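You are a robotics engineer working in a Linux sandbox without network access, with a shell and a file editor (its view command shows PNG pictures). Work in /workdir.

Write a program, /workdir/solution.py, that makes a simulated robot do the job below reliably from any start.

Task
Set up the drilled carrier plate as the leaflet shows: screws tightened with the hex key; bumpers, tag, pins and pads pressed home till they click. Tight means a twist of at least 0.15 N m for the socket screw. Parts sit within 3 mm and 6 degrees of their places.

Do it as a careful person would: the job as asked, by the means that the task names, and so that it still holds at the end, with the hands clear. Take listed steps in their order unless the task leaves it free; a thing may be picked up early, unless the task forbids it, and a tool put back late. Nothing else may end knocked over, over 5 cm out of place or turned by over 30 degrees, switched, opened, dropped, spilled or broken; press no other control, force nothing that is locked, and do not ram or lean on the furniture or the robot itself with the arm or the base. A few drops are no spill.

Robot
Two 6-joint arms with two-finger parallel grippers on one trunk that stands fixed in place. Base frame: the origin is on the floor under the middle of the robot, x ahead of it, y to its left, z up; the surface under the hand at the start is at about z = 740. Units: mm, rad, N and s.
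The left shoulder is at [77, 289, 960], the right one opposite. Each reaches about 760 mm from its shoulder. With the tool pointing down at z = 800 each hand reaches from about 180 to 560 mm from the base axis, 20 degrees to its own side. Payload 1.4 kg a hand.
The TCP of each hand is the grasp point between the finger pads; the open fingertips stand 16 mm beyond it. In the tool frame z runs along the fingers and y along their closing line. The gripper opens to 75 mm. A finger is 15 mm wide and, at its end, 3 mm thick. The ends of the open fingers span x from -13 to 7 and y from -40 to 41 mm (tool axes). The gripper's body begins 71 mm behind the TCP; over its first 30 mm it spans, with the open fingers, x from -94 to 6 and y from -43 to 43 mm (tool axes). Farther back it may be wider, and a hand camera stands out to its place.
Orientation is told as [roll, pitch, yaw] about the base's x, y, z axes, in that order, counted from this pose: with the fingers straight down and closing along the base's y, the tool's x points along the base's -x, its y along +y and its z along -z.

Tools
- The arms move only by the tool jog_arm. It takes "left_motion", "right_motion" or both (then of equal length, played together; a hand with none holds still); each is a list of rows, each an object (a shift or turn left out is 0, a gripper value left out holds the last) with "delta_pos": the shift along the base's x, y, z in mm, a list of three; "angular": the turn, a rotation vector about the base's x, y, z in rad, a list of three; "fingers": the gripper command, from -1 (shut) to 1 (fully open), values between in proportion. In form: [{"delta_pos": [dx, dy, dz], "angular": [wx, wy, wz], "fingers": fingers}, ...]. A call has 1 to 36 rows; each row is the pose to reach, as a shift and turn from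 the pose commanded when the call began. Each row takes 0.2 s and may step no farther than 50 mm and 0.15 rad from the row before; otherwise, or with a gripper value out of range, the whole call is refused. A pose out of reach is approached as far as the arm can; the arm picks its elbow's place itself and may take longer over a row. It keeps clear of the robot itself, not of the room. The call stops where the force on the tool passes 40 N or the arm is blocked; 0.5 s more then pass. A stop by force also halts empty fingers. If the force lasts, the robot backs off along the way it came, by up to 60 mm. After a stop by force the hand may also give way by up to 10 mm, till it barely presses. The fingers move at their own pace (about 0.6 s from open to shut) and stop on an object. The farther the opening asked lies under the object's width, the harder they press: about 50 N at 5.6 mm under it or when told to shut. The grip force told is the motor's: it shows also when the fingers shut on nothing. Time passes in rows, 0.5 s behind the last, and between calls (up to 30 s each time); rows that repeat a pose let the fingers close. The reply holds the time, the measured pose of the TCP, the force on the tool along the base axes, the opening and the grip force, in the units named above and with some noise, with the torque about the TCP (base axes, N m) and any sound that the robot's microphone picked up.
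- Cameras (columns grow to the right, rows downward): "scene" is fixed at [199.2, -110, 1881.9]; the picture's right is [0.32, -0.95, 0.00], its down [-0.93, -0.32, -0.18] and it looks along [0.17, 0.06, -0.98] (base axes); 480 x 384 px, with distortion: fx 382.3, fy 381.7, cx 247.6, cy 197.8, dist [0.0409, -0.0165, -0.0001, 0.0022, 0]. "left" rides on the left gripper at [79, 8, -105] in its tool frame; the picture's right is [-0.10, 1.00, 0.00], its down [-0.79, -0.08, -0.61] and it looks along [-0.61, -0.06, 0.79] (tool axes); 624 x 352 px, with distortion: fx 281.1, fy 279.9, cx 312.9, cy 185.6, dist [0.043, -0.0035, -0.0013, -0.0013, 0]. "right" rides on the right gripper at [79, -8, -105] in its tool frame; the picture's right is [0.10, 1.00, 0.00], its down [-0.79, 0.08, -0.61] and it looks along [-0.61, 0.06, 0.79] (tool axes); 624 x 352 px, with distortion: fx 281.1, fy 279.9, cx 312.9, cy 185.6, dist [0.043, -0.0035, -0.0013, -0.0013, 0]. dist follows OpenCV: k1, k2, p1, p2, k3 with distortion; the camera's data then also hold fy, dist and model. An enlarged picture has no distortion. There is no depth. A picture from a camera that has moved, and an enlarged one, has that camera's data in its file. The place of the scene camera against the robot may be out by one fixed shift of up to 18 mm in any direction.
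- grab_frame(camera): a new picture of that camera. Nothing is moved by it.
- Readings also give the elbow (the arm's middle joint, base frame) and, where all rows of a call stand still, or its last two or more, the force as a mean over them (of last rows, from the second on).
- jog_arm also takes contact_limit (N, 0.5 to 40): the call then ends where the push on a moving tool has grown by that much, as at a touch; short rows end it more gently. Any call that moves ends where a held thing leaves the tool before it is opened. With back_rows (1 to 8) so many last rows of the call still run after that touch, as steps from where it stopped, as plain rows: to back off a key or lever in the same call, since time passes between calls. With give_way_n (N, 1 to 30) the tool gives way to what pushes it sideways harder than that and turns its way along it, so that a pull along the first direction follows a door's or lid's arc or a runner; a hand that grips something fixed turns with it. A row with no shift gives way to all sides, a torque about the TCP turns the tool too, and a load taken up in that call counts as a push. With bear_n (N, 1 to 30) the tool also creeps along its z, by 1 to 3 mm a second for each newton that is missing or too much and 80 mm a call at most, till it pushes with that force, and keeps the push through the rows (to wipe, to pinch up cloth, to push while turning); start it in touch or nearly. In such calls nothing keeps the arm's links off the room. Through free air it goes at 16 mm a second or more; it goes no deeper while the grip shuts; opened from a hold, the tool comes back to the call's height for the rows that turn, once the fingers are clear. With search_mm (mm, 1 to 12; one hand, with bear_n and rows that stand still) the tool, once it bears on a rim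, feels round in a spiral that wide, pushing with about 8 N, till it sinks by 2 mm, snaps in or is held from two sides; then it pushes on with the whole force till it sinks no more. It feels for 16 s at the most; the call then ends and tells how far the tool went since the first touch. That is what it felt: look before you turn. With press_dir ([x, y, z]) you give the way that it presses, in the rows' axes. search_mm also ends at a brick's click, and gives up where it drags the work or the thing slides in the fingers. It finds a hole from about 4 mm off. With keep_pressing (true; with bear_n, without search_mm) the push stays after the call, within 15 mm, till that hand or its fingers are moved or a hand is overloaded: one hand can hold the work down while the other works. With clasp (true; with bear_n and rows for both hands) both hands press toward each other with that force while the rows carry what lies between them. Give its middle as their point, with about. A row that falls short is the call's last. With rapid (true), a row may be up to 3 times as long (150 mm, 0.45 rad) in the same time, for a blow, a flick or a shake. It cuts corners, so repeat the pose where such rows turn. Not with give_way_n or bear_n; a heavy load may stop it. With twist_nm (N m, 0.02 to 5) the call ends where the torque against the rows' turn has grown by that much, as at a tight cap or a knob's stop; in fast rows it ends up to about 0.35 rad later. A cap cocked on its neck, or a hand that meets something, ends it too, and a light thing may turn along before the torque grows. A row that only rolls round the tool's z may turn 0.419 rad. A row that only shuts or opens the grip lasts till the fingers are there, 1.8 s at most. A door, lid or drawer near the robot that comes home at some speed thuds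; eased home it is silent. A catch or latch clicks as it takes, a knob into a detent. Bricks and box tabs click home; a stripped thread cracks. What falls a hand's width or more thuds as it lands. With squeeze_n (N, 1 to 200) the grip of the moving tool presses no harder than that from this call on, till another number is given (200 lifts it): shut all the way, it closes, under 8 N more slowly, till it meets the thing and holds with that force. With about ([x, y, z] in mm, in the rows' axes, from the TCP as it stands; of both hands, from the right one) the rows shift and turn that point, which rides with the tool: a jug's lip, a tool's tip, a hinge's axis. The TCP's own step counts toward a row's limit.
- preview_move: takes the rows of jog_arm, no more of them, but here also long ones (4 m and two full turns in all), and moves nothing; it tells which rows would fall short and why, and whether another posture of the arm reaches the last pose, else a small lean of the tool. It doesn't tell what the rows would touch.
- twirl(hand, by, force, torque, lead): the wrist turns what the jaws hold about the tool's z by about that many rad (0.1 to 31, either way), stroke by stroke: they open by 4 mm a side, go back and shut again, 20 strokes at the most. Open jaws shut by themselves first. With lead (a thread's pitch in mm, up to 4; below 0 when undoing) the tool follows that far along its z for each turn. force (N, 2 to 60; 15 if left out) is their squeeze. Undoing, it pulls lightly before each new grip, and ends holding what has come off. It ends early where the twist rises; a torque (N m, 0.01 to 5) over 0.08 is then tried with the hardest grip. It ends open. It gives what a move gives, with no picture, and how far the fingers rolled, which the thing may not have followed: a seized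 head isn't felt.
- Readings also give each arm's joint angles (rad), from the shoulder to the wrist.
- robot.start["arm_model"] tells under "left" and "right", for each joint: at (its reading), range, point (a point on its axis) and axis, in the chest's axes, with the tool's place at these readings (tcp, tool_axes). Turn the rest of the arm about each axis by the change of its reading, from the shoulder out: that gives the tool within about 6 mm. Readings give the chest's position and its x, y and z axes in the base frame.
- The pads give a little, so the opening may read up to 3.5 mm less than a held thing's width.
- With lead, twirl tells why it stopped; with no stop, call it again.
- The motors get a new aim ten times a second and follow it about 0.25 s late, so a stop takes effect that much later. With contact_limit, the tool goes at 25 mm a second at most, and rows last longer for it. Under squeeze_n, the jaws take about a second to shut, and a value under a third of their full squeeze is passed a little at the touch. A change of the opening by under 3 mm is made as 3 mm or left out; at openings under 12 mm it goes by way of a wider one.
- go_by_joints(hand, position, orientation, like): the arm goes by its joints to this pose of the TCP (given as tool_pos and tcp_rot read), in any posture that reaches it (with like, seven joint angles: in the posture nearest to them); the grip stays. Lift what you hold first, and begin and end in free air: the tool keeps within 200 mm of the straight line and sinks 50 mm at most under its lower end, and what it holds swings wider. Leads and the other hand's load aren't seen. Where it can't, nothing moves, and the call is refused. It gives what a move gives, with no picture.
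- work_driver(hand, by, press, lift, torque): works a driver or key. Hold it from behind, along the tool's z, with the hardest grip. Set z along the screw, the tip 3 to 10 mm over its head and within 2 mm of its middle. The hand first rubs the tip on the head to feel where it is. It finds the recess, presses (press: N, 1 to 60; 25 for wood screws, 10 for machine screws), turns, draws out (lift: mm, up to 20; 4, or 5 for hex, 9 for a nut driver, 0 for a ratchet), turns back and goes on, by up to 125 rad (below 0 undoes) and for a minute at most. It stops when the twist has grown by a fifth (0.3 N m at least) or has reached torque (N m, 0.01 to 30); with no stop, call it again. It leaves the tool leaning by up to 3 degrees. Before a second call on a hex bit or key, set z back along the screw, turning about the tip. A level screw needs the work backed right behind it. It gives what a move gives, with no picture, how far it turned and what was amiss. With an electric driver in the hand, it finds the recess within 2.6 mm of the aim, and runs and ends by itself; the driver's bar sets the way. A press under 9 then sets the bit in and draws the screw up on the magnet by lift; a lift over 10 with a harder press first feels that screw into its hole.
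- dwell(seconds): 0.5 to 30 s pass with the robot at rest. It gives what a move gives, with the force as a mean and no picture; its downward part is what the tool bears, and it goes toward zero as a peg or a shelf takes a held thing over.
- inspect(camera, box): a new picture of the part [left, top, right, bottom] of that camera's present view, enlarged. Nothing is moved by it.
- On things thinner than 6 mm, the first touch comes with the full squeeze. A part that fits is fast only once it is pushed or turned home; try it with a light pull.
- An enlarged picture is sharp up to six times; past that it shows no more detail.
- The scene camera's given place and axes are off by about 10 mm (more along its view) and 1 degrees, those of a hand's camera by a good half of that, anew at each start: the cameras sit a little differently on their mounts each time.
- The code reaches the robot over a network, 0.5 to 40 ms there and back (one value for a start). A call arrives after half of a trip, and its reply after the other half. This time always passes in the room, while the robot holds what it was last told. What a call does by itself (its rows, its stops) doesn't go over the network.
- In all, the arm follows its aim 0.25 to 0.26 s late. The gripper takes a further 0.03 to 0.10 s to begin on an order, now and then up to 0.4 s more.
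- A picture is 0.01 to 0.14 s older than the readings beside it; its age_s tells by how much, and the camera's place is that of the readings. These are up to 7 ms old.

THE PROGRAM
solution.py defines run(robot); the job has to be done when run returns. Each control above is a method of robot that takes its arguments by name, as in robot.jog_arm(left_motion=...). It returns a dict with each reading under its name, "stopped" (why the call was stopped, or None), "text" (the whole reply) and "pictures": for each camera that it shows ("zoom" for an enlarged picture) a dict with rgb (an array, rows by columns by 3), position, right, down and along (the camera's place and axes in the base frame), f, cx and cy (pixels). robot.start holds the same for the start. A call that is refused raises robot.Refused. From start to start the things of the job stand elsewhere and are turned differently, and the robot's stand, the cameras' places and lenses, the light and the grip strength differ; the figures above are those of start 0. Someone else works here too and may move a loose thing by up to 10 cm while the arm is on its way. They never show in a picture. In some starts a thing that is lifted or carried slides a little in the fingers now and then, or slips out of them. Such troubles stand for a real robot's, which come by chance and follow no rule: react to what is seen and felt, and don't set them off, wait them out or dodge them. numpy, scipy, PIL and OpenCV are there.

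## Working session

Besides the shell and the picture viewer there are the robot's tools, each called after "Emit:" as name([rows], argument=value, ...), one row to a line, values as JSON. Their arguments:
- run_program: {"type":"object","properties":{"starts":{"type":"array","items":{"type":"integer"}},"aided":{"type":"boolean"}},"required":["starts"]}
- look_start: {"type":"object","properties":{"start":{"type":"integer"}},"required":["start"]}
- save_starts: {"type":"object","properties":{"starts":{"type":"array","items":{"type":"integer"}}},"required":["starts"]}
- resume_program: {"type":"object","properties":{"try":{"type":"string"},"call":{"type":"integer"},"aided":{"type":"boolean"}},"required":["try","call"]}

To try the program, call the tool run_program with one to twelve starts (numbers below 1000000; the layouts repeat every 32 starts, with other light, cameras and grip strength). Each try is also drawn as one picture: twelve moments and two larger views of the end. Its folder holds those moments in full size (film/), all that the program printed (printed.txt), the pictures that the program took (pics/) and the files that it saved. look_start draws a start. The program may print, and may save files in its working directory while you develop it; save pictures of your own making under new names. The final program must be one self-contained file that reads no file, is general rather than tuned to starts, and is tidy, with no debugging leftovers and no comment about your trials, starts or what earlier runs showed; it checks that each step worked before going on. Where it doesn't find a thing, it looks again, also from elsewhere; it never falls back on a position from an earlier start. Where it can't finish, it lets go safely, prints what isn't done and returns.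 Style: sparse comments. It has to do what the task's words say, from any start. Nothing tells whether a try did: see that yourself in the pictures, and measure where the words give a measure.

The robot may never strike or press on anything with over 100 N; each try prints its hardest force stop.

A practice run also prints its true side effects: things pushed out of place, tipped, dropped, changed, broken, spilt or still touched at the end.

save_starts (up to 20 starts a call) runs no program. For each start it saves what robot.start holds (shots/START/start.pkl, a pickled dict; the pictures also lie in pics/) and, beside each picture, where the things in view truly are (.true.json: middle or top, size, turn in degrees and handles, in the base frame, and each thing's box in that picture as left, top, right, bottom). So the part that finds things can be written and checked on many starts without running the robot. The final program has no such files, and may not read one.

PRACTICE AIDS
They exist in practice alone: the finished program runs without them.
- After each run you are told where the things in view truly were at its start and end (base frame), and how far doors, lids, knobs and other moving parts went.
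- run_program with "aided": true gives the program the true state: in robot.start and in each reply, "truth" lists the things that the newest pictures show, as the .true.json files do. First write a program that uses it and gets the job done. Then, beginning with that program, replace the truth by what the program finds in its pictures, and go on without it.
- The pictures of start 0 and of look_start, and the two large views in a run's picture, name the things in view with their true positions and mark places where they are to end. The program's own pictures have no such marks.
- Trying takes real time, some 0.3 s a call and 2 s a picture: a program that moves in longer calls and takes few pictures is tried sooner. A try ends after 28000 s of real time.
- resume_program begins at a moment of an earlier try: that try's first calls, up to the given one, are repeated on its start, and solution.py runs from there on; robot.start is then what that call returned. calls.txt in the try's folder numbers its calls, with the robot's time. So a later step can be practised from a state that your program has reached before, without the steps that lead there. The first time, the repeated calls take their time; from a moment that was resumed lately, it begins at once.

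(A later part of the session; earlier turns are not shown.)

View /workdir/v/a.png

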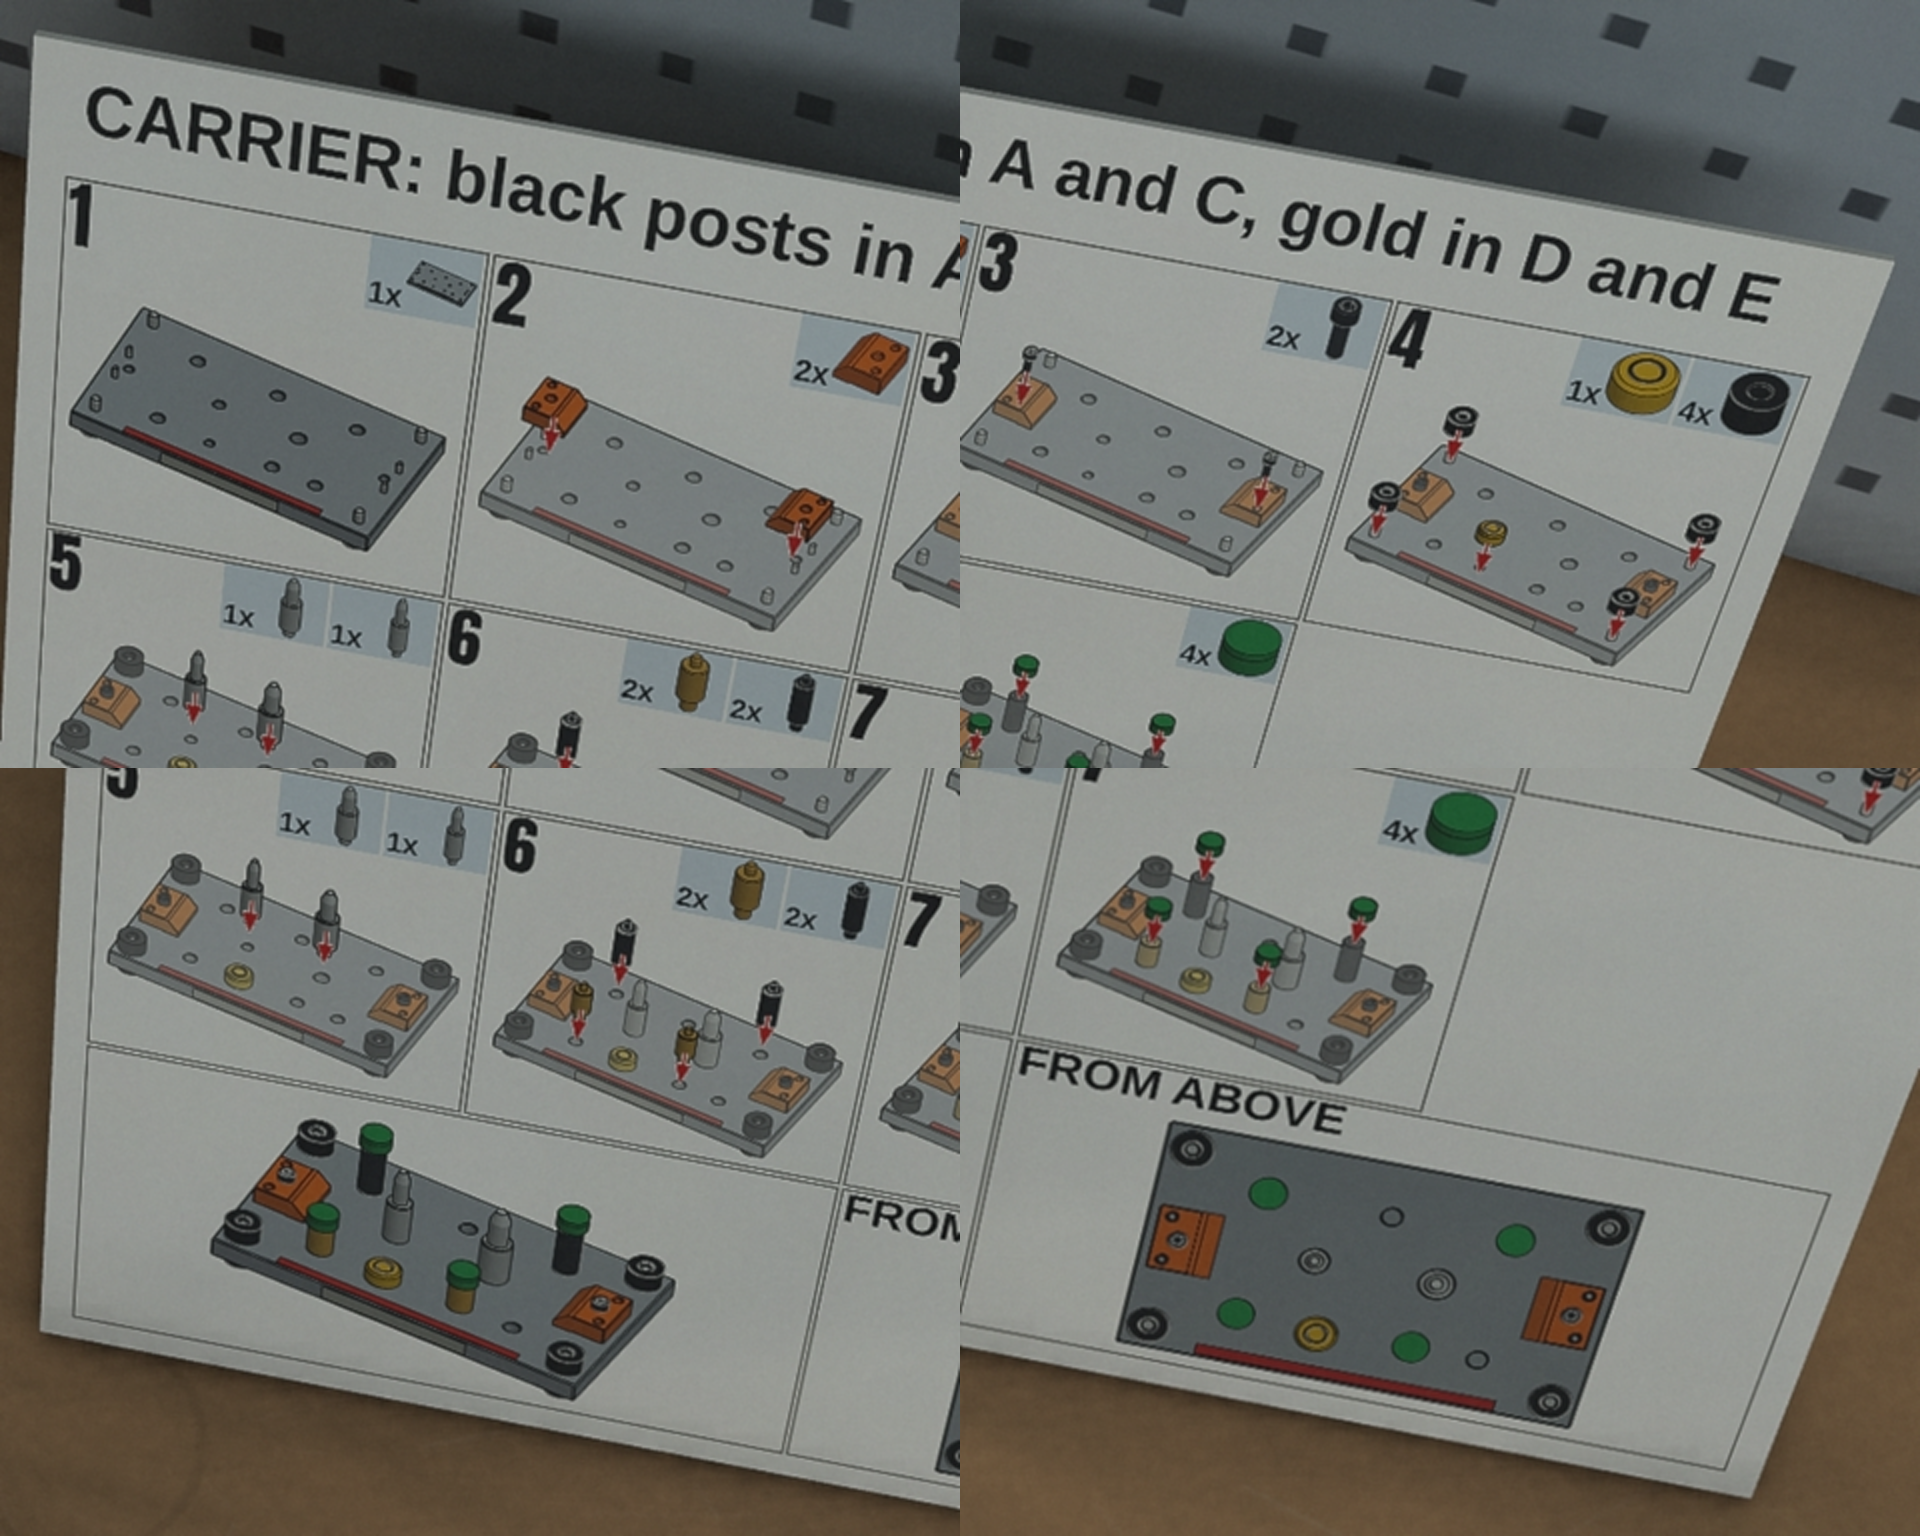

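View /workdir/v/b.png

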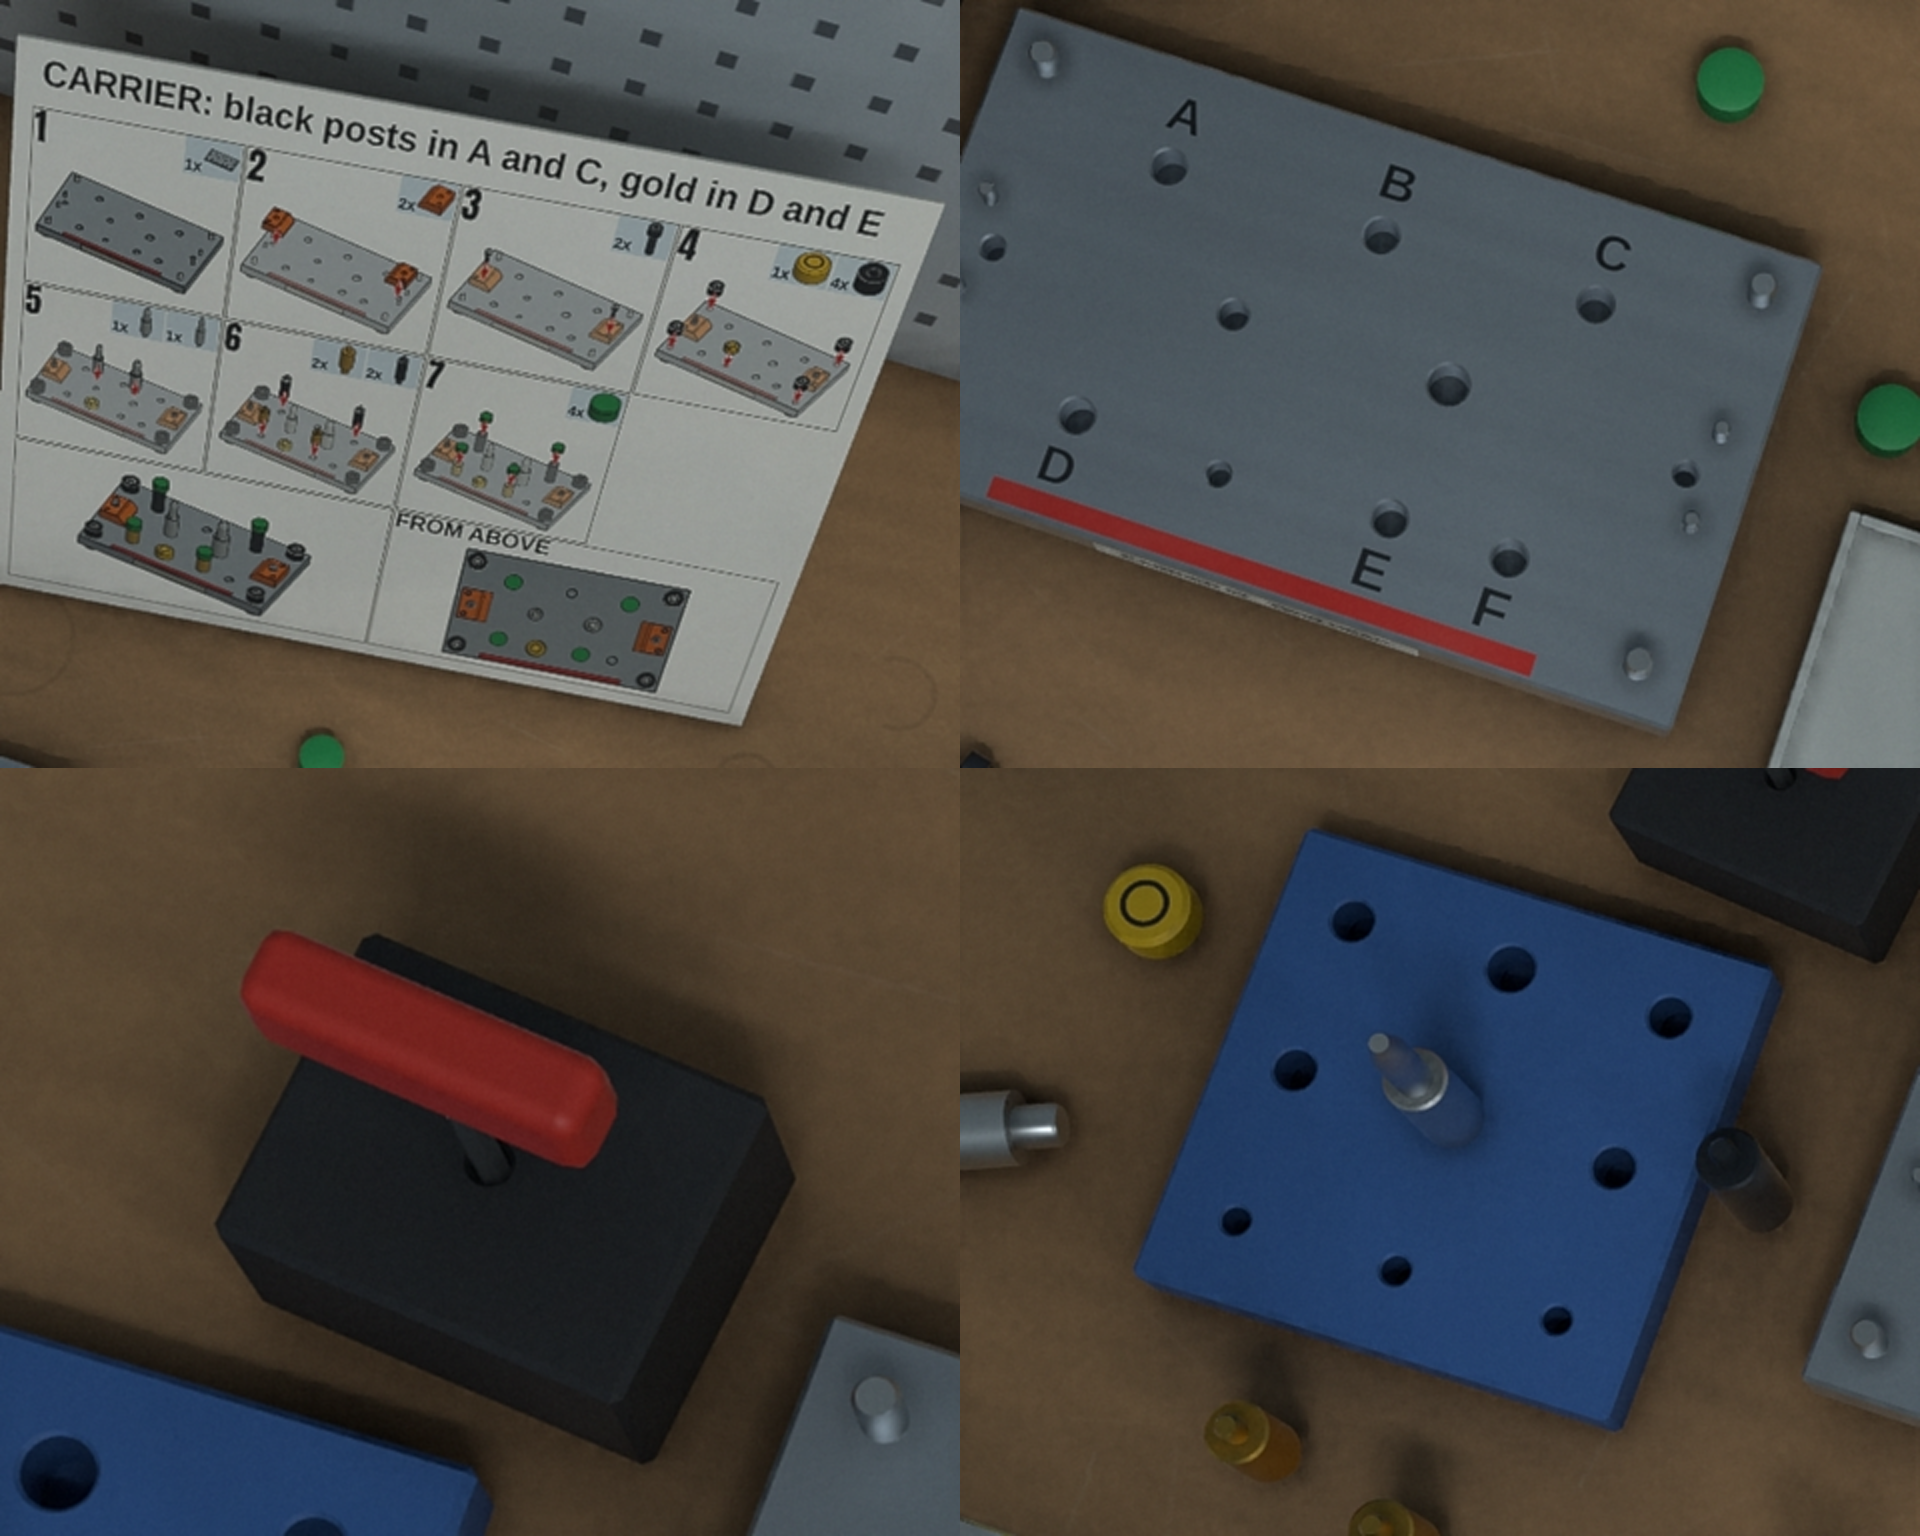

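View /workdir/v/sc13.png

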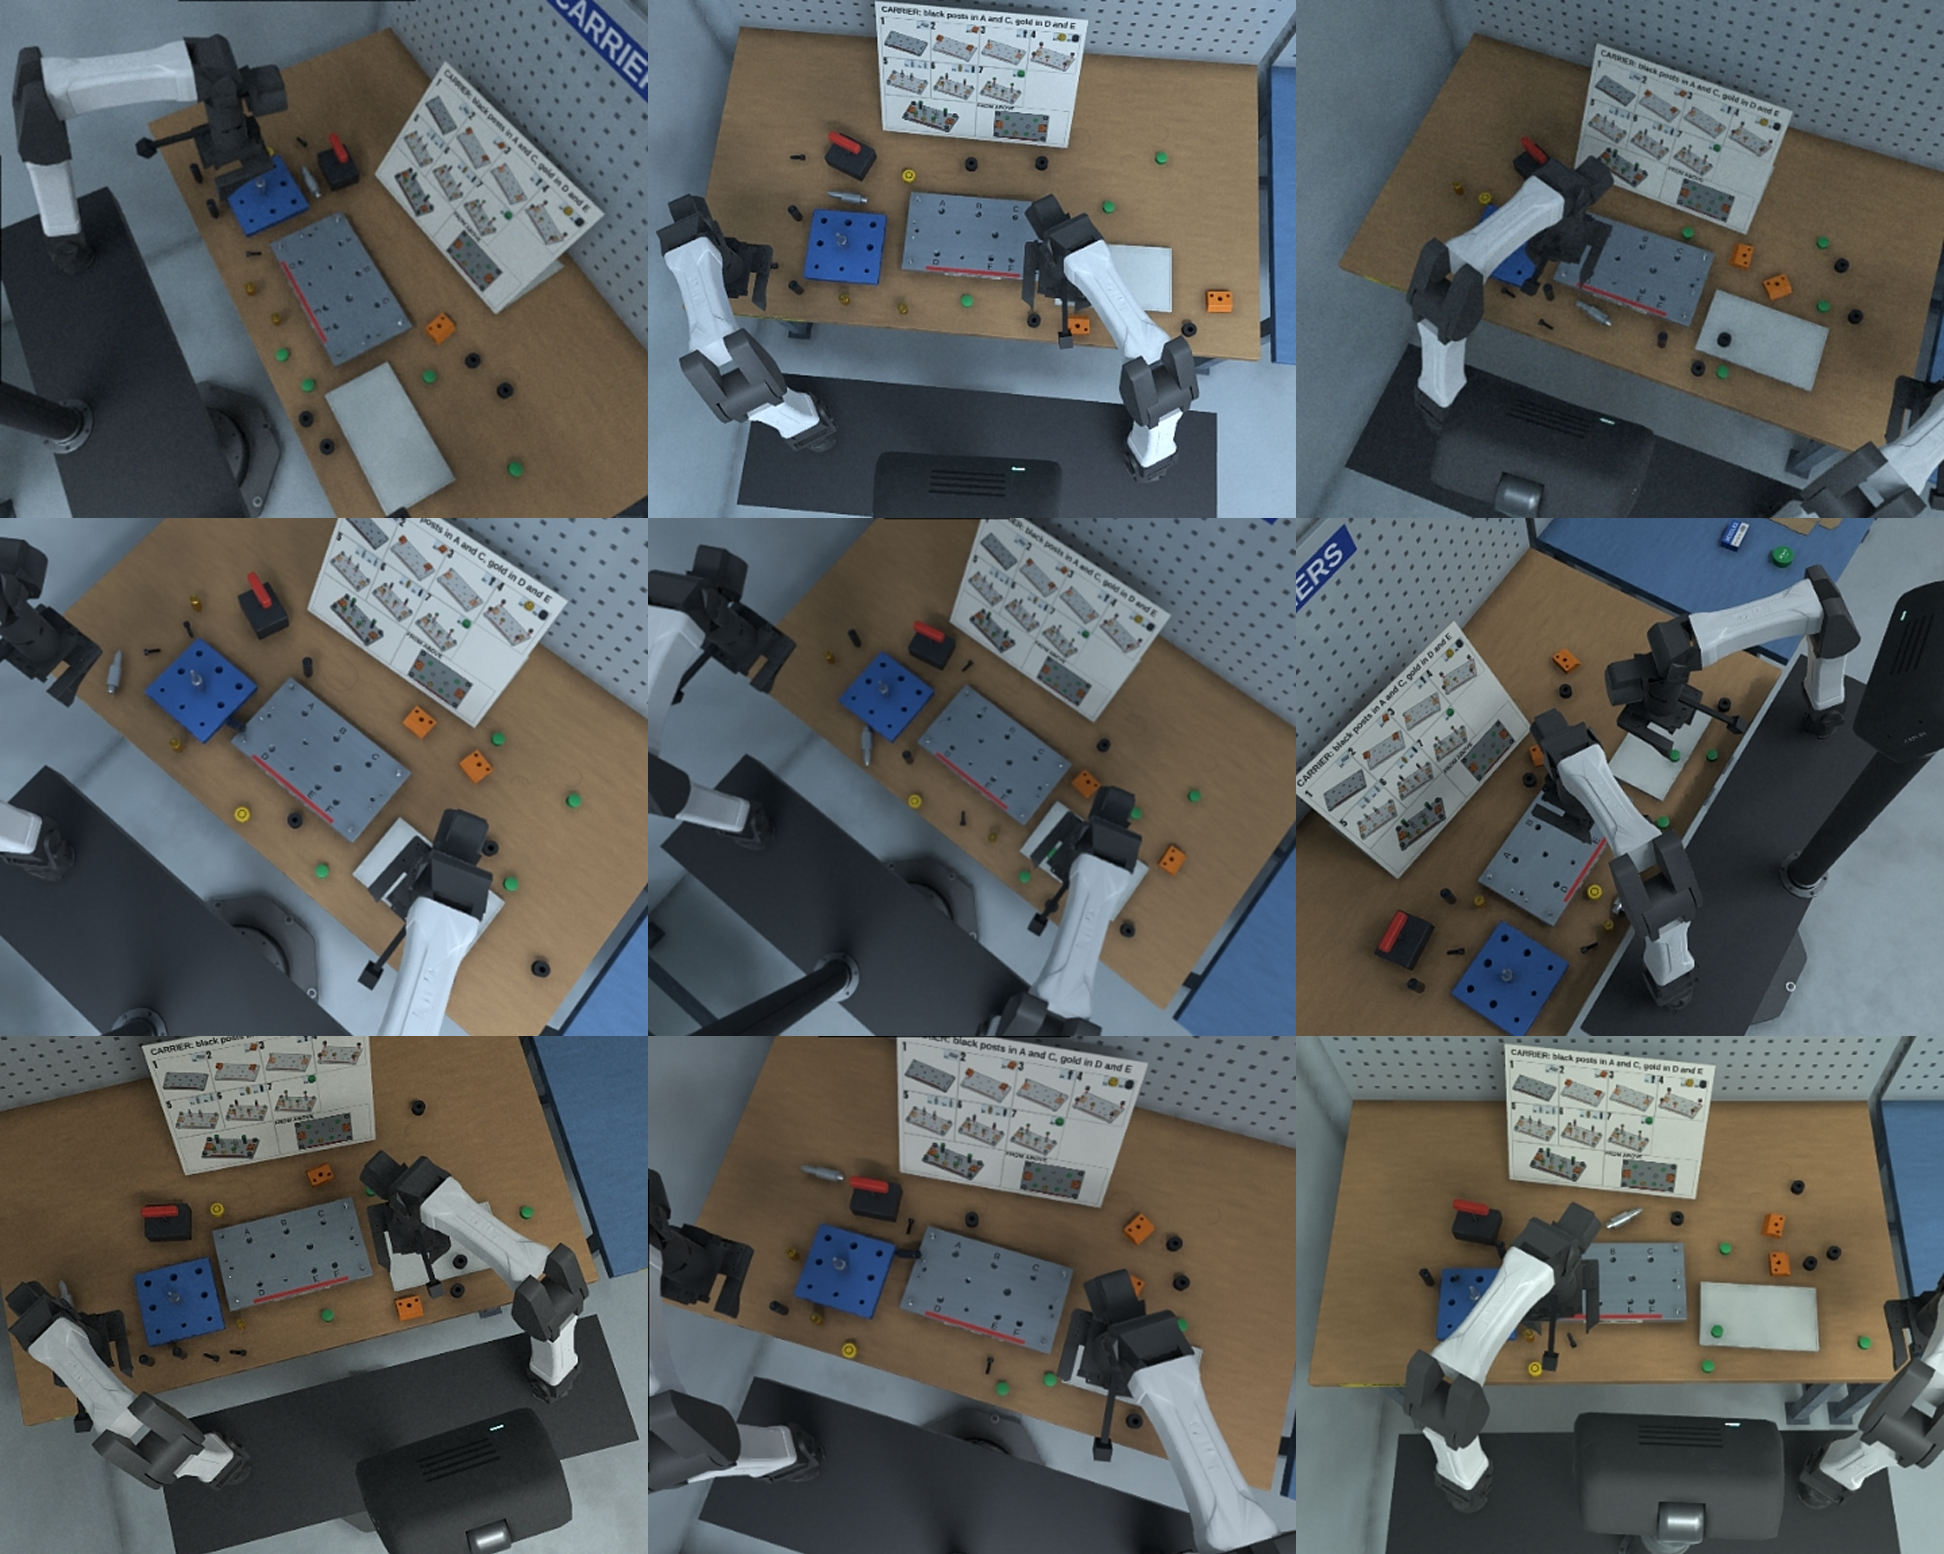

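View /workdir/v/sc22.png

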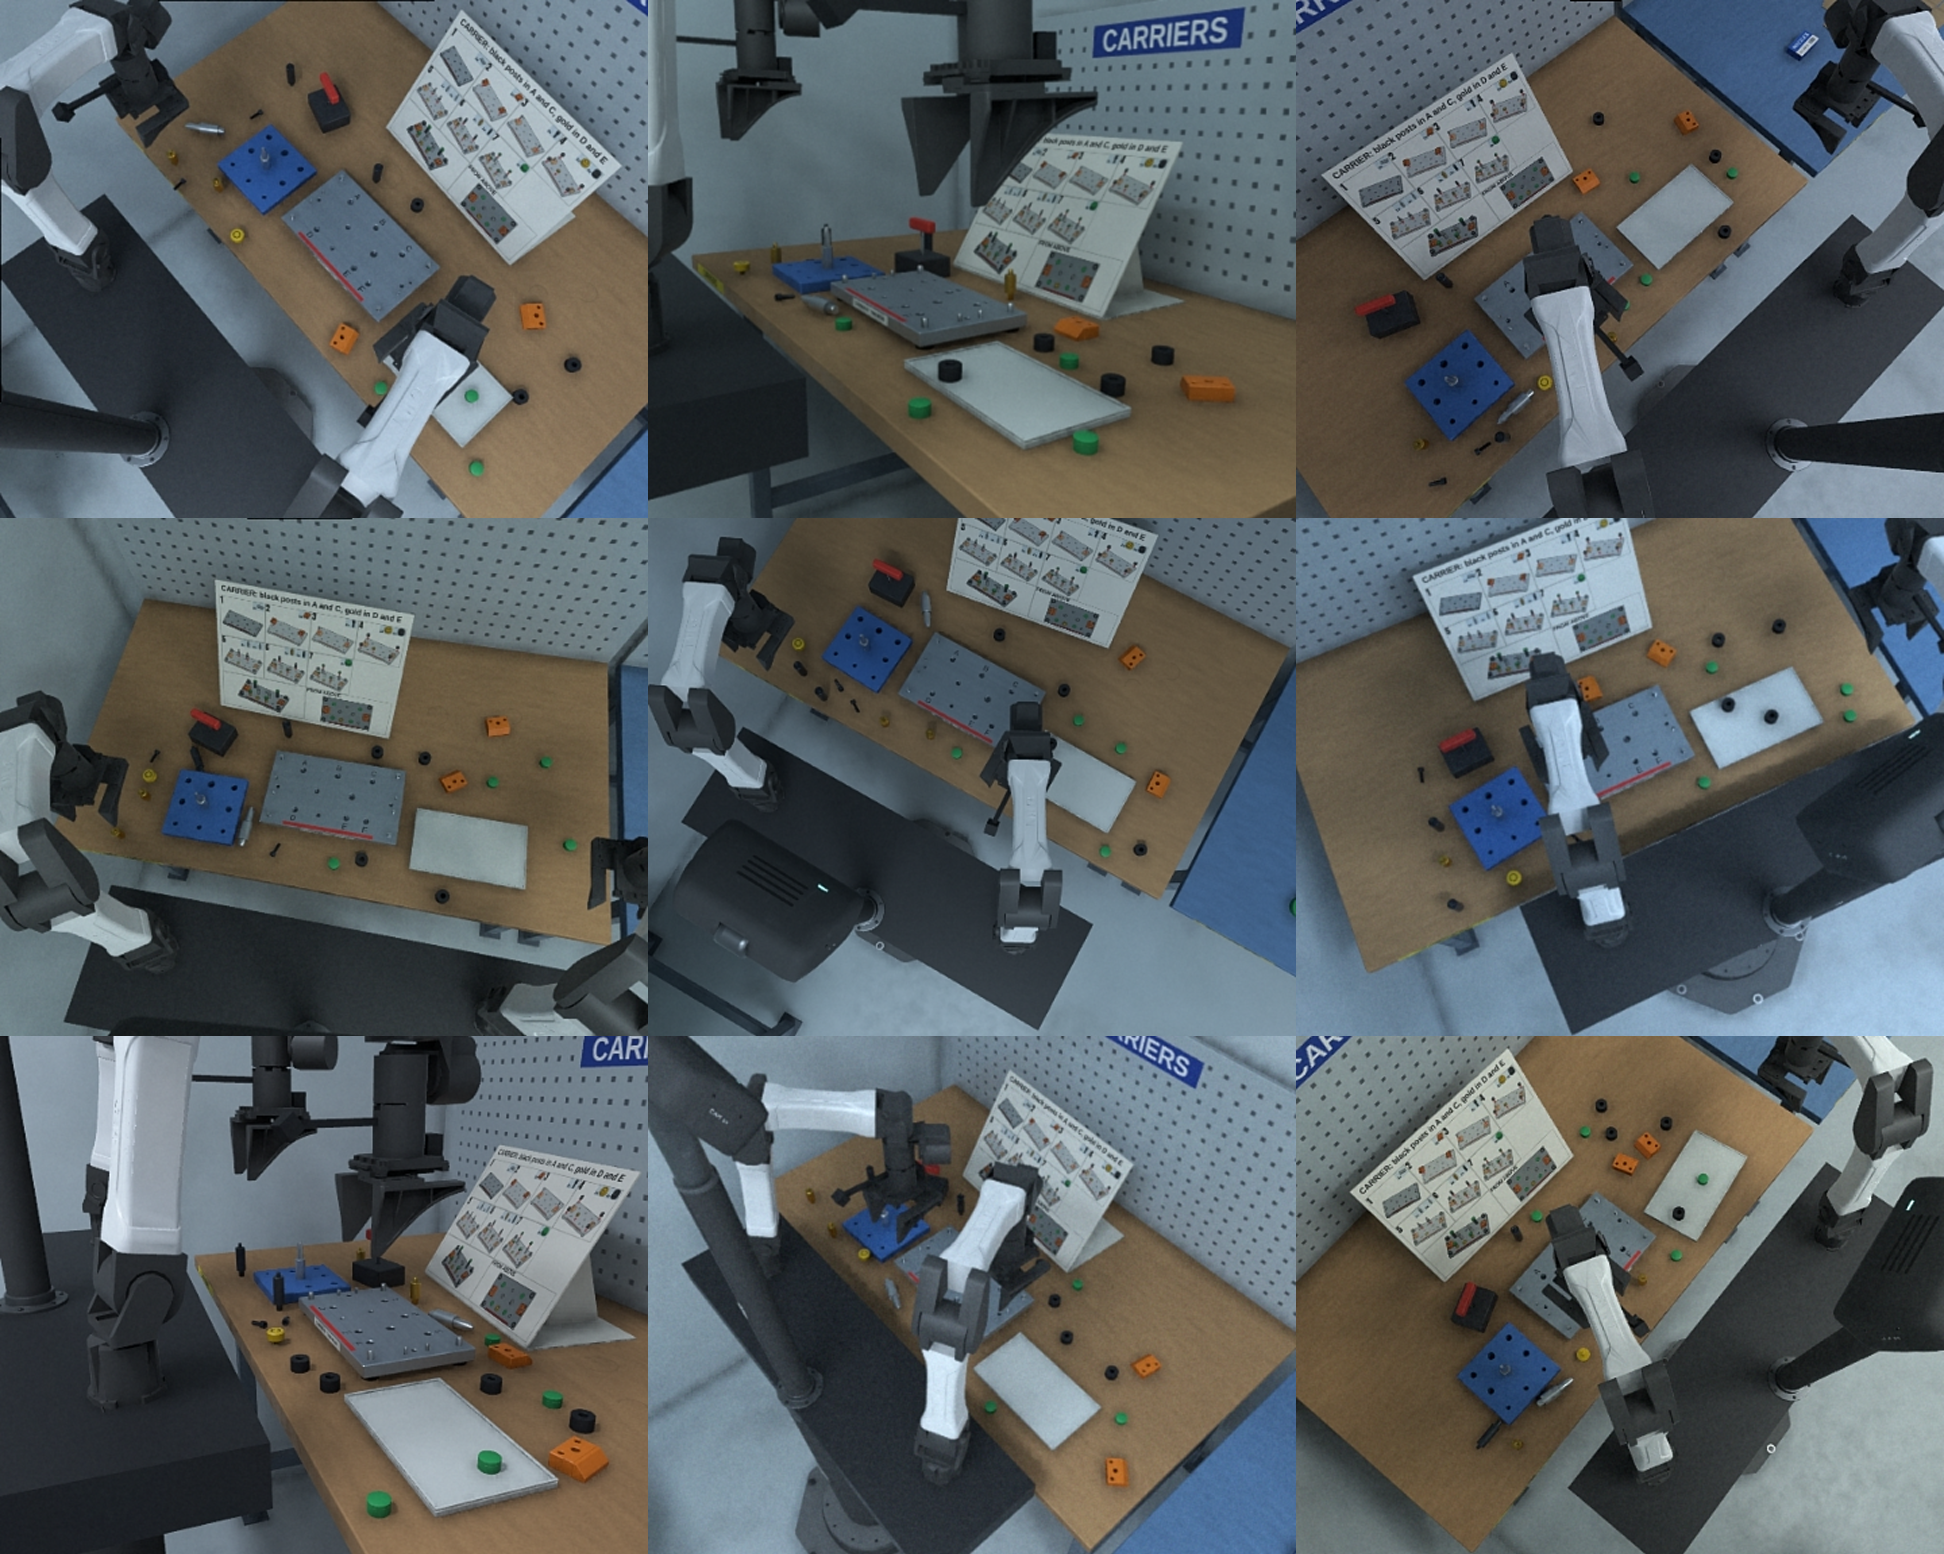

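```bash
cd /workdir; python3 -c "
import json,collections,pickle,numpy as np
D=collections.defaultdict(list)
for s in range(32):
    t=json.load(open(f'shots/{s}/pics/000_scene.true.json'))['things']
    d=pickle.load(open(f'shots/{s}/start.pkl','rb'))
    p=d['pictures']
    print(s,len(t),'sc',p['scene']['position'].round(0),p['scene']['f'],p['scene']['rgb'].shape[:2],'L',np.round(d['left_tool_pos']),p['left']['f'],p['left']['rgb'].shape[:2],'R',np.round(d['right_tool_pos']),d['chest position'][2],min(x['foot_top_z'][0] for x in t))
    for x in t: D[x['name']].append(x['centre']+[x['tilt'],x['foot_top_z'][0]]+x['size'])
for k,v in D.items():
    v=np.array(v); print(k,len(v),v.min(0),v.max(0),collections.Counter(v[:,3].tolist()),collections.Counter(v[:,4].tolist()))
"
```

```text
0 16 sc [ 199. -110. 1882.] 382.3 (384, 480) L [310. 114. 968.] 281.1 (352, 624) R [ 265. -462.  966.] 960.1 740.0
1 16 sc [  18.   34. 2167.] 523.4 (384, 480) L [284. 426. 966.] 281.1 (352, 624) R [ 233. -495. 1024.] 959.9 740.0
2 16 sc [  31.  179. 2095.] 523.4 (384, 480) L [266.  61. 968.] 281.1 (352, 624) R [ 308. -246.  968.] 960.1 740.0
3 16 sc [  -5.   52. 2136.] 523.4 (384, 480) L [316. 107. 968.] 281.1 (352, 624) R [ 311. -114.  968.] 960.0 740.0
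4 16 sc [ -29. -772. 1374.] 457.5 (384, 480) L [ 260.   82. 1014.] 281.1 (352, 624) R [ 322. -224.  968.] 960.1 740.0
5 16 sc [ 305.  354. 1832.] 374.1 (384, 480) L [276. 445. 966.] 281.1 (352, 624) R [ 298. -149. 1013.] 959.9 731.0
6 16 sc [ 126.  -70. 1866.] 366.6 (384, 480) L [233. 498. 967.] 281.1 (352, 624) R [ 285. -428. 1013.] 959.9 740.0
7 16 sc [  78.  -98. 2133.] 523.4 (384, 480) L [343. 196. 968.] 281.1 (352, 624) R [ 317. -104.  968.] 959.9 740.0
8 16 sc [  16. -425. 1629.] 407.0 (384, 480) L [ 249.  476. 1022.] 281.1 (352, 624) R [ 270. -448.  966.] 960.0 740.0
9 16 sc [  -5. -288. 2173.] 523.4 (384, 480) L [256. 469. 967.] 281.1 (352, 624) R [ 305. -139.  968.] 960.0 729.0
10 16 sc [ -49.  330. 2153.] 496.2 (384, 480) L [342. 260. 991.] 281.1 (352, 624) R [ 300. -397.  966.] 959.9 735.0
11 16 sc [ 156.   17. 1836.] 343.4 (384, 480) L [276. 446. 966.] 281.1 (352, 624) R [ 247. -483.  988.] 960.0 740.0
12 16 sc [  90. -743. 1494.] 391.3 (384, 480) L [292. 165. 988.] 281.1 (352, 624) R [ 298. -152.  968.] 960.0 738.0
13 16 sc [ 287. -340. 1812.] 404.8 (384, 480) L [ 352.  241. 1001.] 281.1 (352, 624) R [ 284. -433.  965.] 960.0 740.0
14 16 sc [  38.  -17. 2205.] 523.4 (384, 480) L [264. 458. 966.] 281.1 (352, 624) R [ 316. -108.  968.] 959.9 740.0
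15 16 sc [ -66. -102. 2126.] 523.4 (384, 480) L [351. 185. 968.] 281.1 (352, 624) R [ 265. -463.  969.] 960.0 740.0
16 16 sc [ 257. -116. 1861.] 441.8 (384, 480) L [266. 462. 966.] 281.1 (352, 624) R [ 345. -190.  968.] 960.0 736.0
17 16 sc [ 243. -118. 1873.] 380.9 (384, 480) L [ 286.  431. 1020.] 281.1 (352, 624) R [ 340. -202.  968.] 959.9 740.0
18 16 sc [  57.  499. 2122.] 523.4 (384, 480) L [303. 137. 968.] 281.1 (352, 624) R [ 264.  -70. 1000.] 960.0 740.0
19 16 sc [  65.  112. 2188.] 518.4 (384, 480) L [255. 469. 966.] 281.1 (352, 624) R [322. -94. 968.] 960.0 740.0
20 16 sc [ 210.   37. 1840.] 410.2 (384, 480) L [ 248.  480. 1004.] 281.1 (352, 624) R [ 312. -112.  968.] 960.0 735.0
21 16 sc [-105.   55. 2127.] 523.4 (384, 480) L [ 303.  138. 1020.] 281.1 (352, 624) R [ 256. -473.  965.] 960.0 740.0
22 16 sc [ 182. -236. 1850.] 415.9 (384, 480) L [281. 437. 965.] 281.1 (352, 624) R [ 329. -218.  968.] 959.9 740.0
23 16 sc [   0. -883. 1063.] 512.2 (384, 480) L [ 278.  186. 1014.] 281.1 (352, 624) R [ 278. -445. 1000.] 960.1 740.0
24 16 sc [ 132.  226. 1820.] 375.3 (384, 480) L [ 304.  137. 1008.] 281.1 (352, 624) R [ 271. -449. 1010.] 959.9 740.0
25 16 sc [  88.  -49. 1827.] 376.8 (384, 480) L [257. 466. 967.] 281.1 (352, 624) R [ 265. -460.  966.] 959.9 736.0
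26 16 sc [ 118. -184. 2213.] 474.1 (384, 480) L [ 283.  434. 1011.] 281.1 (352, 624) R [ 300. -146.  968.] 960.0 740.0
27 16 sc [ -57.  306. 2141.] 523.4 (384, 480) L [313. 243. 968.] 281.1 (352, 624) R [ 303. -385.  963.] 959.9 736.0
28 16 sc [  66. -880. 1128.] 462.8 (384, 480) L [ 263.   80. 1011.] 281.1 (352, 624) R [ 327. -222.  968.] 959.8 740.0
29 16 sc [-175. -657. 1958.] 474.0 (384, 480) L [ 256.   94. 1010.] 281.1 (352, 624) R [ 299. -148. 1015.] 960.1 740.0
30 16 sc [  89.  337. 2125.] 475.7 (384, 480) L [304. 137. 990.] 281.1 (352, 624) R [ 267. -458.  991.] 960.0 736.0
31 16 sc [ 199.  -65. 1868.] 382.5 (384, 480) L [316. 103. 968.] 281.1 (352, 624) R [ 299. -148.  968.] 960.0 738.0
tall rest post 64 [230. -11. 750.   0. 735.  20.  20.  73.] [712. 551. 776.  90. 740.  20.  20.  73.] Counter({0.0: 59, 90.0: 3, 44.0: 1, 51.0: 1}) Counter({740.0: 59, 736.0: 3, 738.0: 1, 735.0: 1})
short rest post 61 [221. -66. 750.   0. 738.  20.  20.  53.] [664. 542. 766.  90. 740.  20.  20.  53.] Counter({0.0: 59, 90.0: 2}) Counter({740.0: 59, 738.0: 2})
end guide 64 [ 279. -496.  749.    0.  740.   42.   50.   18.] [770. 133. 749.   0. 740.  42.  50.  18.] Counter({0.0: 64}) Counter({740.0: 64})
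rest pad 128 [ 216. -481.  747.    0.  740.   24.   24.   15.] [754. 145. 755.   0. 748.  24.  24.  15.] Counter({0.0: 128}) Counter({740.0: 112, 748.0: 16})
thin locating pin 32 [329. 213. 792.   0. 747.  20.  20.  90.] [524. 422. 792.   0. 747.  20.  20.  90.] Counter({0.0: 32}) Counter({747.0: 32})
thick locating pin 31 [210.  -9. 752.  90. 736.  24.  24.  90.] [656. 576. 752.  90. 740.  24.  24.  90.] Counter({90.0: 31}) Counter({740.0: 30, 736.0: 1})
round data tag 32 [237.  25. 750.   0. 729.  28.  28.  23.] [628. 528. 762. 180. 751.  28.  28.  23.] Counter({0.0: 29, 43.0: 2, 180.0: 1}) Counter({740.0: 29, 751.0: 1, 731.0: 1, 729.0: 1})
corner bumper 99 [ 215. -571.  749.    0.  740.   28.   28.   18.] [756. 187. 757.   0. 748.  28.  28.  18.] Counter({0.0: 99}) Counter({740.0: 85, 748.0: 14})
socket screw 1 [251. 462. 745.  82. 735.  13.  13.  33.] [251. 462. 745.  82. 735.  13.  13.  33.] Counter({82.0: 1}) Counter({735.0: 1})
```

```bash
cd /workdir; python3 -c "
import json,collections,pickle,numpy as np,cv2
im=np.full((1000,1400,3),255,np.uint8)
col={'tall rest post':(0,0,0),'short rest post':(0,150,200),'end guide':(0,100,255),'rest pad':(0,180,0),'thin locating pin':(255,0,0),'thick locating pin':(200,100,200),'round data tag':(0,230,230),'corner bumper':(110,110,110),'socket screw':(0,0,255)}
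P=lambda x,y:(int(700-y),int(900-x))
for g in range(-600,700,100): cv2.line(im,P(0,g),P(900,g),(220,220,220)); cv2.putText(im,str(g),P(0,g),0,.5,0)
for g in range(0,900,100): cv2.line(im,P(g,-700),P(g,700),(220,220,220)); cv2.putText(im,str(g),P(g,690),0,.5,0)
for sg in (1,-1):
  for r in (300,400,500,600): cv2.circle(im,P(60,300*sg),r,(200,200,255))
for s in range(32):
    t=json.load(open(f'shots/{s}/pics/000_scene.true.json'))['things']
    for x in t:
        cv2.circle(im,P(*x['centre'][:2]),6,col[x['name']],-1)
        if x['name']!='thick locating pin' and x['tilt']!=0 or x['foot_top_z'][0] not in (740,747,748): print(s,x)
        d=min(np.hypot(x['centre'][0]-60,x['centre'][1]-300*sg) for sg in (1,-1))
        if d>560: print('   far',s,x['name'],x['centre'],round(d)); cv2.putText(im,str(s),P(*x['centre'][:2]),0,.5,0)
cv2.imwrite('v/a.png',im)
"
```

```text
   far 0 end guide [655.0, -388.0, 749.0] 601
   far 0 rest pad [597.0, -49.0, 747.0] 593
   far 1 tall rest post [630.0, 102.0, 776.0] 603
   far 1 short rest post [634.0, 42.0, 766.0] 629
   far 1 end guide [715.0, -404.0, 749.0] 663
   far 1 rest pad [638.0, -349.0, 747.0] 580
   far 1 corner bumper [689.0, -342.0, 749.0] 630
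   far 2 corner bumper [612.0, -147.0, 749.0] 573
   far 2 corner bumper [724.0, -324.0, 749.0] 664
   far 3 tall rest post [671.0, 17.0, 776.0] 673
   far 3 short rest post [658.0, 90.0, 766.0] 634
   far 3 end guide [643.0, -232.0, 749.0] 587
   far 3 rest pad [657.0, -322.0, 747.0] 597
   far 3 corner bumper [660.0, -32.0, 749.0] 657
   far 3 corner bumper [707.0, -328.0, 749.0] 648
   far 4 end guide [619.0, -240.0, 749.0] 562
   far 4 rest pad [624.0, -84.0, 747.0] 604
4 {'name': 'round data tag', 'centre': [432.0, 202.0, 762.0], 'size': [28.0, 28.0, 23.0], 'yaw': 85.0, 'tilt': 0, 'foot_top_z': [751.0, 774.0], 'box': [224, 145, 234, 153]}
   far 5 short rest post [664.0, 476.0, 766.0] 629
   far 5 end guide [663.0, -219.0, 749.0] 608
   far 5 rest pad [662.0, -140.0, 747.0] 623
5 {'name': 'round data tag', 'centre': [456.0, 289.0, 750.0], 'size': [28.0, 28.0, 23.0], 'yaw': 76.0, 'tilt': 43, 'foot_top_z': [731.0, 770.0], 'box': [213, 289, 224, 299]}
   far 5 corner bumper [696.0, 86.0, 749.0] 671
   far 7 rest pad [621.0, -222.0, 747.0] 566
   far 7 rest pad [656.0, -85.0, 747.0] 634
   far 7 corner bumper [756.0, -187.0, 749.0] 705
   far 7 corner bumper [645.0, 14.0, 749.0] 651
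   far 8 tall rest post [712.0, 87.0, 776.0] 686
   far 8 end guide [733.0, -219.0, 749.0] 678
   far 8 rest pad [662.0, -183.0, 747.0] 613
   far 8 rest pad [621.0, -103.0, 747.0] 595
   far 8 corner bumper [684.0, -54.0, 749.0] 671
9 {'name': 'round data tag', 'centre': [300.0, 239.0, 750.0], 'size': [28.0, 28.0, 23.0], 'yaw': 133.0, 'tilt': 43, 'foot_top_z': [729.0, 772.0], 'box': [191, 152, 201, 162]}
10 {'name': 'short rest post', 'centre': [422.0, 491.0, 750.0], 'size': [20.0, 20.0, 53.0], 'yaw': -5.0, 'tilt': 90, 'foot_top_z': [738.0, 762.0], 'box': [110, 217, 129, 228]}
10 {'name': 'socket screw', 'centre': [251.0, 462.0, 745.0], 'size': [13.0, 13.0, 33.0], 'yaw': 106.0, 'tilt': 82, 'foot_top_z': [735.0, 755.0], 'box': [148, 265, 160, 272]}
   far 11 short rest post [620.0, 373.0, 766.0] 565
   far 11 end guide [704.0, -219.0, 749.0] 649
   far 11 end guide [709.0, -362.0, 749.0] 652
   far 11 rest pad [710.0, -114.0, 747.0] 676
   far 11 corner bumper [692.0, 10.0, 749.0] 695
12 {'name': 'tall rest post', 'centre': [498.0, 394.0, 750.0], 'size': [20.0, 20.0, 73.0], 'yaw': 155.0, 'tilt': 90, 'foot_top_z': [738.0, 762.0], 'box': [221, 119, 227, 131]}
   far 12 rest pad [583.0, -85.0, 747.0] 565
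   far 13 end guide [640.0, -129.0, 749.0] 605
   far 13 rest pad [615.0, -417.0, 747.0] 567
   far 13 corner bumper [661.0, -214.0, 749.0] 607
   far 13 corner bumper [682.0, -292.0, 749.0] 622
   far 14 rest pad [722.0, -344.0, 747.0] 663
   far 14 round data tag [628.0, 212.0, 751.0] 575
   far 14 corner bumper [671.0, 77.0, 749.0] 650
   far 14 corner bumper [687.0, -79.0, 749.0] 665
   far 15 end guide [610.0, -106.0, 749.0] 583
   far 15 rest pad [703.0, -264.0, 747.0] 644
   far 15 rest pad [623.0, 20.0, 747.0] 629
   far 15 corner bumper [663.0, -315.0, 749.0] 603
16 {'name': 'tall rest post', 'centre': [442.0, 264.0, 770.0], 'size': [20.0, 20.0, 73.0], 'yaw': 174.0, 'tilt': 44, 'foot_top_z': [736.0, 804.0], 'box': [167, 148, 182, 159]}
   far 16 tall rest post [621.0, 235.0, 776.0] 565
   far 16 short rest post [585.0, 504.0, 766.0] 563
   far 16 end guide [683.0, 1.0, 749.0] 691
   far 16 end guide [682.0, -138.0, 749.0] 643
   far 16 rest pad [747.0, -318.0, 747.0] 687
   far 16 rest pad [754.0, -137.0, 747.0] 713
   far 17 rest pad [702.0, -357.0, 747.0] 645
   far 17 corner bumper [672.0, -132.0, 749.0] 635
   far 18 end guide [620.0, -223.0, 749.0] 565
   far 18 end guide [535.0, 0.0, 749.0] 562
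   far 19 end guide [611.0, 1.0, 749.0] 627
   far 19 corner bumper [704.0, -246.0, 749.0] 646
20 {'name': 'tall rest post', 'centre': [471.0, 269.0, 767.0], 'size': [20.0, 20.0, 73.0], 'yaw': -73.0, 'tilt': 51, 'foot_top_z': [735.0, 799.0], 'box': [183, 157, 203, 166]}
   far 20 end guide [661.0, -157.0, 749.0] 618
   far 20 thick locating pin [587.0, 496.0, 752.0] 562
   far 20 corner bumper [652.0, -231.0, 749.0] 596
   far 21 short rest post [649.0, 121.0, 766.0] 616
   far 21 end guide [639.0, -303.0, 749.0] 579
   far 21 thick locating pin [656.0, 25.0, 752.0] 656
   far 21 corner bumper [657.0, -92.0, 749.0] 632
   far 22 tall rest post [635.0, 140.0, 776.0] 597
   far 22 tall rest post [659.0, 461.0, 776.0] 620
   far 22 end guide [660.0, -299.0, 749.0] 600
   far 22 corner bumper [659.0, 35.0, 749.0] 655
   far 22 corner bumper [645.0, -416.0, 749.0] 596
   far 23 tall rest post [685.0, 311.0, 776.0] 625
   far 23 short rest post [664.0, -4.0, 766.0] 673
   far 23 end guide [640.0, -197.0, 749.0] 589
   far 23 end guide [628.0, -432.0, 749.0] 583
   far 24 tall rest post [657.0, 273.0, 776.0] 598
   far 24 end guide [645.0, -117.0, 749.0] 613
   far 24 corner bumper [628.0, 17.0, 749.0] 635
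   far 24 corner bumper [756.0, -255.0, 749.0] 697
25 {'name': 'tall rest post', 'centre': [489.0, 384.0, 750.0], 'size': [20.0, 20.0, 73.0], 'yaw': -56.0, 'tilt': 90, 'foot_top_z': [736.0, 764.0], 'box': [140, 168, 152, 188]}
   far 25 end guide [698.0, -300.0, 749.0] 638
   far 25 rest pad [624.0, -416.0, 747.0] 576
   far 25 corner bumper [582.0, -29.0, 749.0] 588
   far 26 end guide [770.0, -237.0, 749.0] 713
   far 26 thick locating pin [632.0, 253.0, 752.0] 574
   far 26 corner bumper [617.0, -136.0, 749.0] 581
   far 26 corner bumper [663.0, 67.0, 749.0] 646
   far 27 end guide [558.0, -43.0, 749.0] 560
27 {'name': 'thick locating pin', 'centre': [547.0, 174.0, 752.0], 'size': [24.0, 24.0, 90.0], 'yaw': -72.0, 'tilt': 90, 'foot_top_z': [736.0, 768.0]}
   far 28 rest pad [604.0, -96.0, 747.0] 581
   far 28 thick locating pin [580.0, -9.0, 752.0] 596
   far 29 rest pad [604.0, -129.0, 747.0] 570
   far 29 corner bumper [579.0, -30.0, 749.0] 585
30 {'name': 'tall rest post', 'centre': [367.0, 462.0, 750.0], 'size': [20.0, 20.0, 73.0], 'yaw': 0.0, 'tilt': 90, 'foot_top_z': [736.0, 764.0], 'box': [133, 284, 153, 306]}
   far 30 tall rest post [606.0, 92.0, 776.0] 584
   far 30 rest pad [660.0, -209.0, 747.0] 607
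   far 30 rest pad [609.0, 26.0, 747.0] 614
30 {'name': 'round data tag', 'centre': [321.0, 207.0, 751.0], 'size': [28.0, 28.0, 23.0], 'yaw': 21.0, 'tilt': 180, 'foot_top_z': [740.0, 763.0], 'box': [208, 231, 218, 241]}
   far 30 corner bumper [673.0, -286.0, 749.0] 613
31 {'name': 'short rest post', 'centre': [533.0, 420.0, 750.0], 'size': [20.0, 20.0, 53.0], 'yaw': -88.0, 'tilt': 90, 'foot_top_z': [738.0, 762.0], 'box': [166, 90, 176, 106]}
   far 31 end guide [588.0, -57.0, 749.0] 581
   far 31 thick locating pin [589.0, 30.0, 752.0] 594
   far 31 corner bumper [608.0, -135.0, 749.0] 572
```

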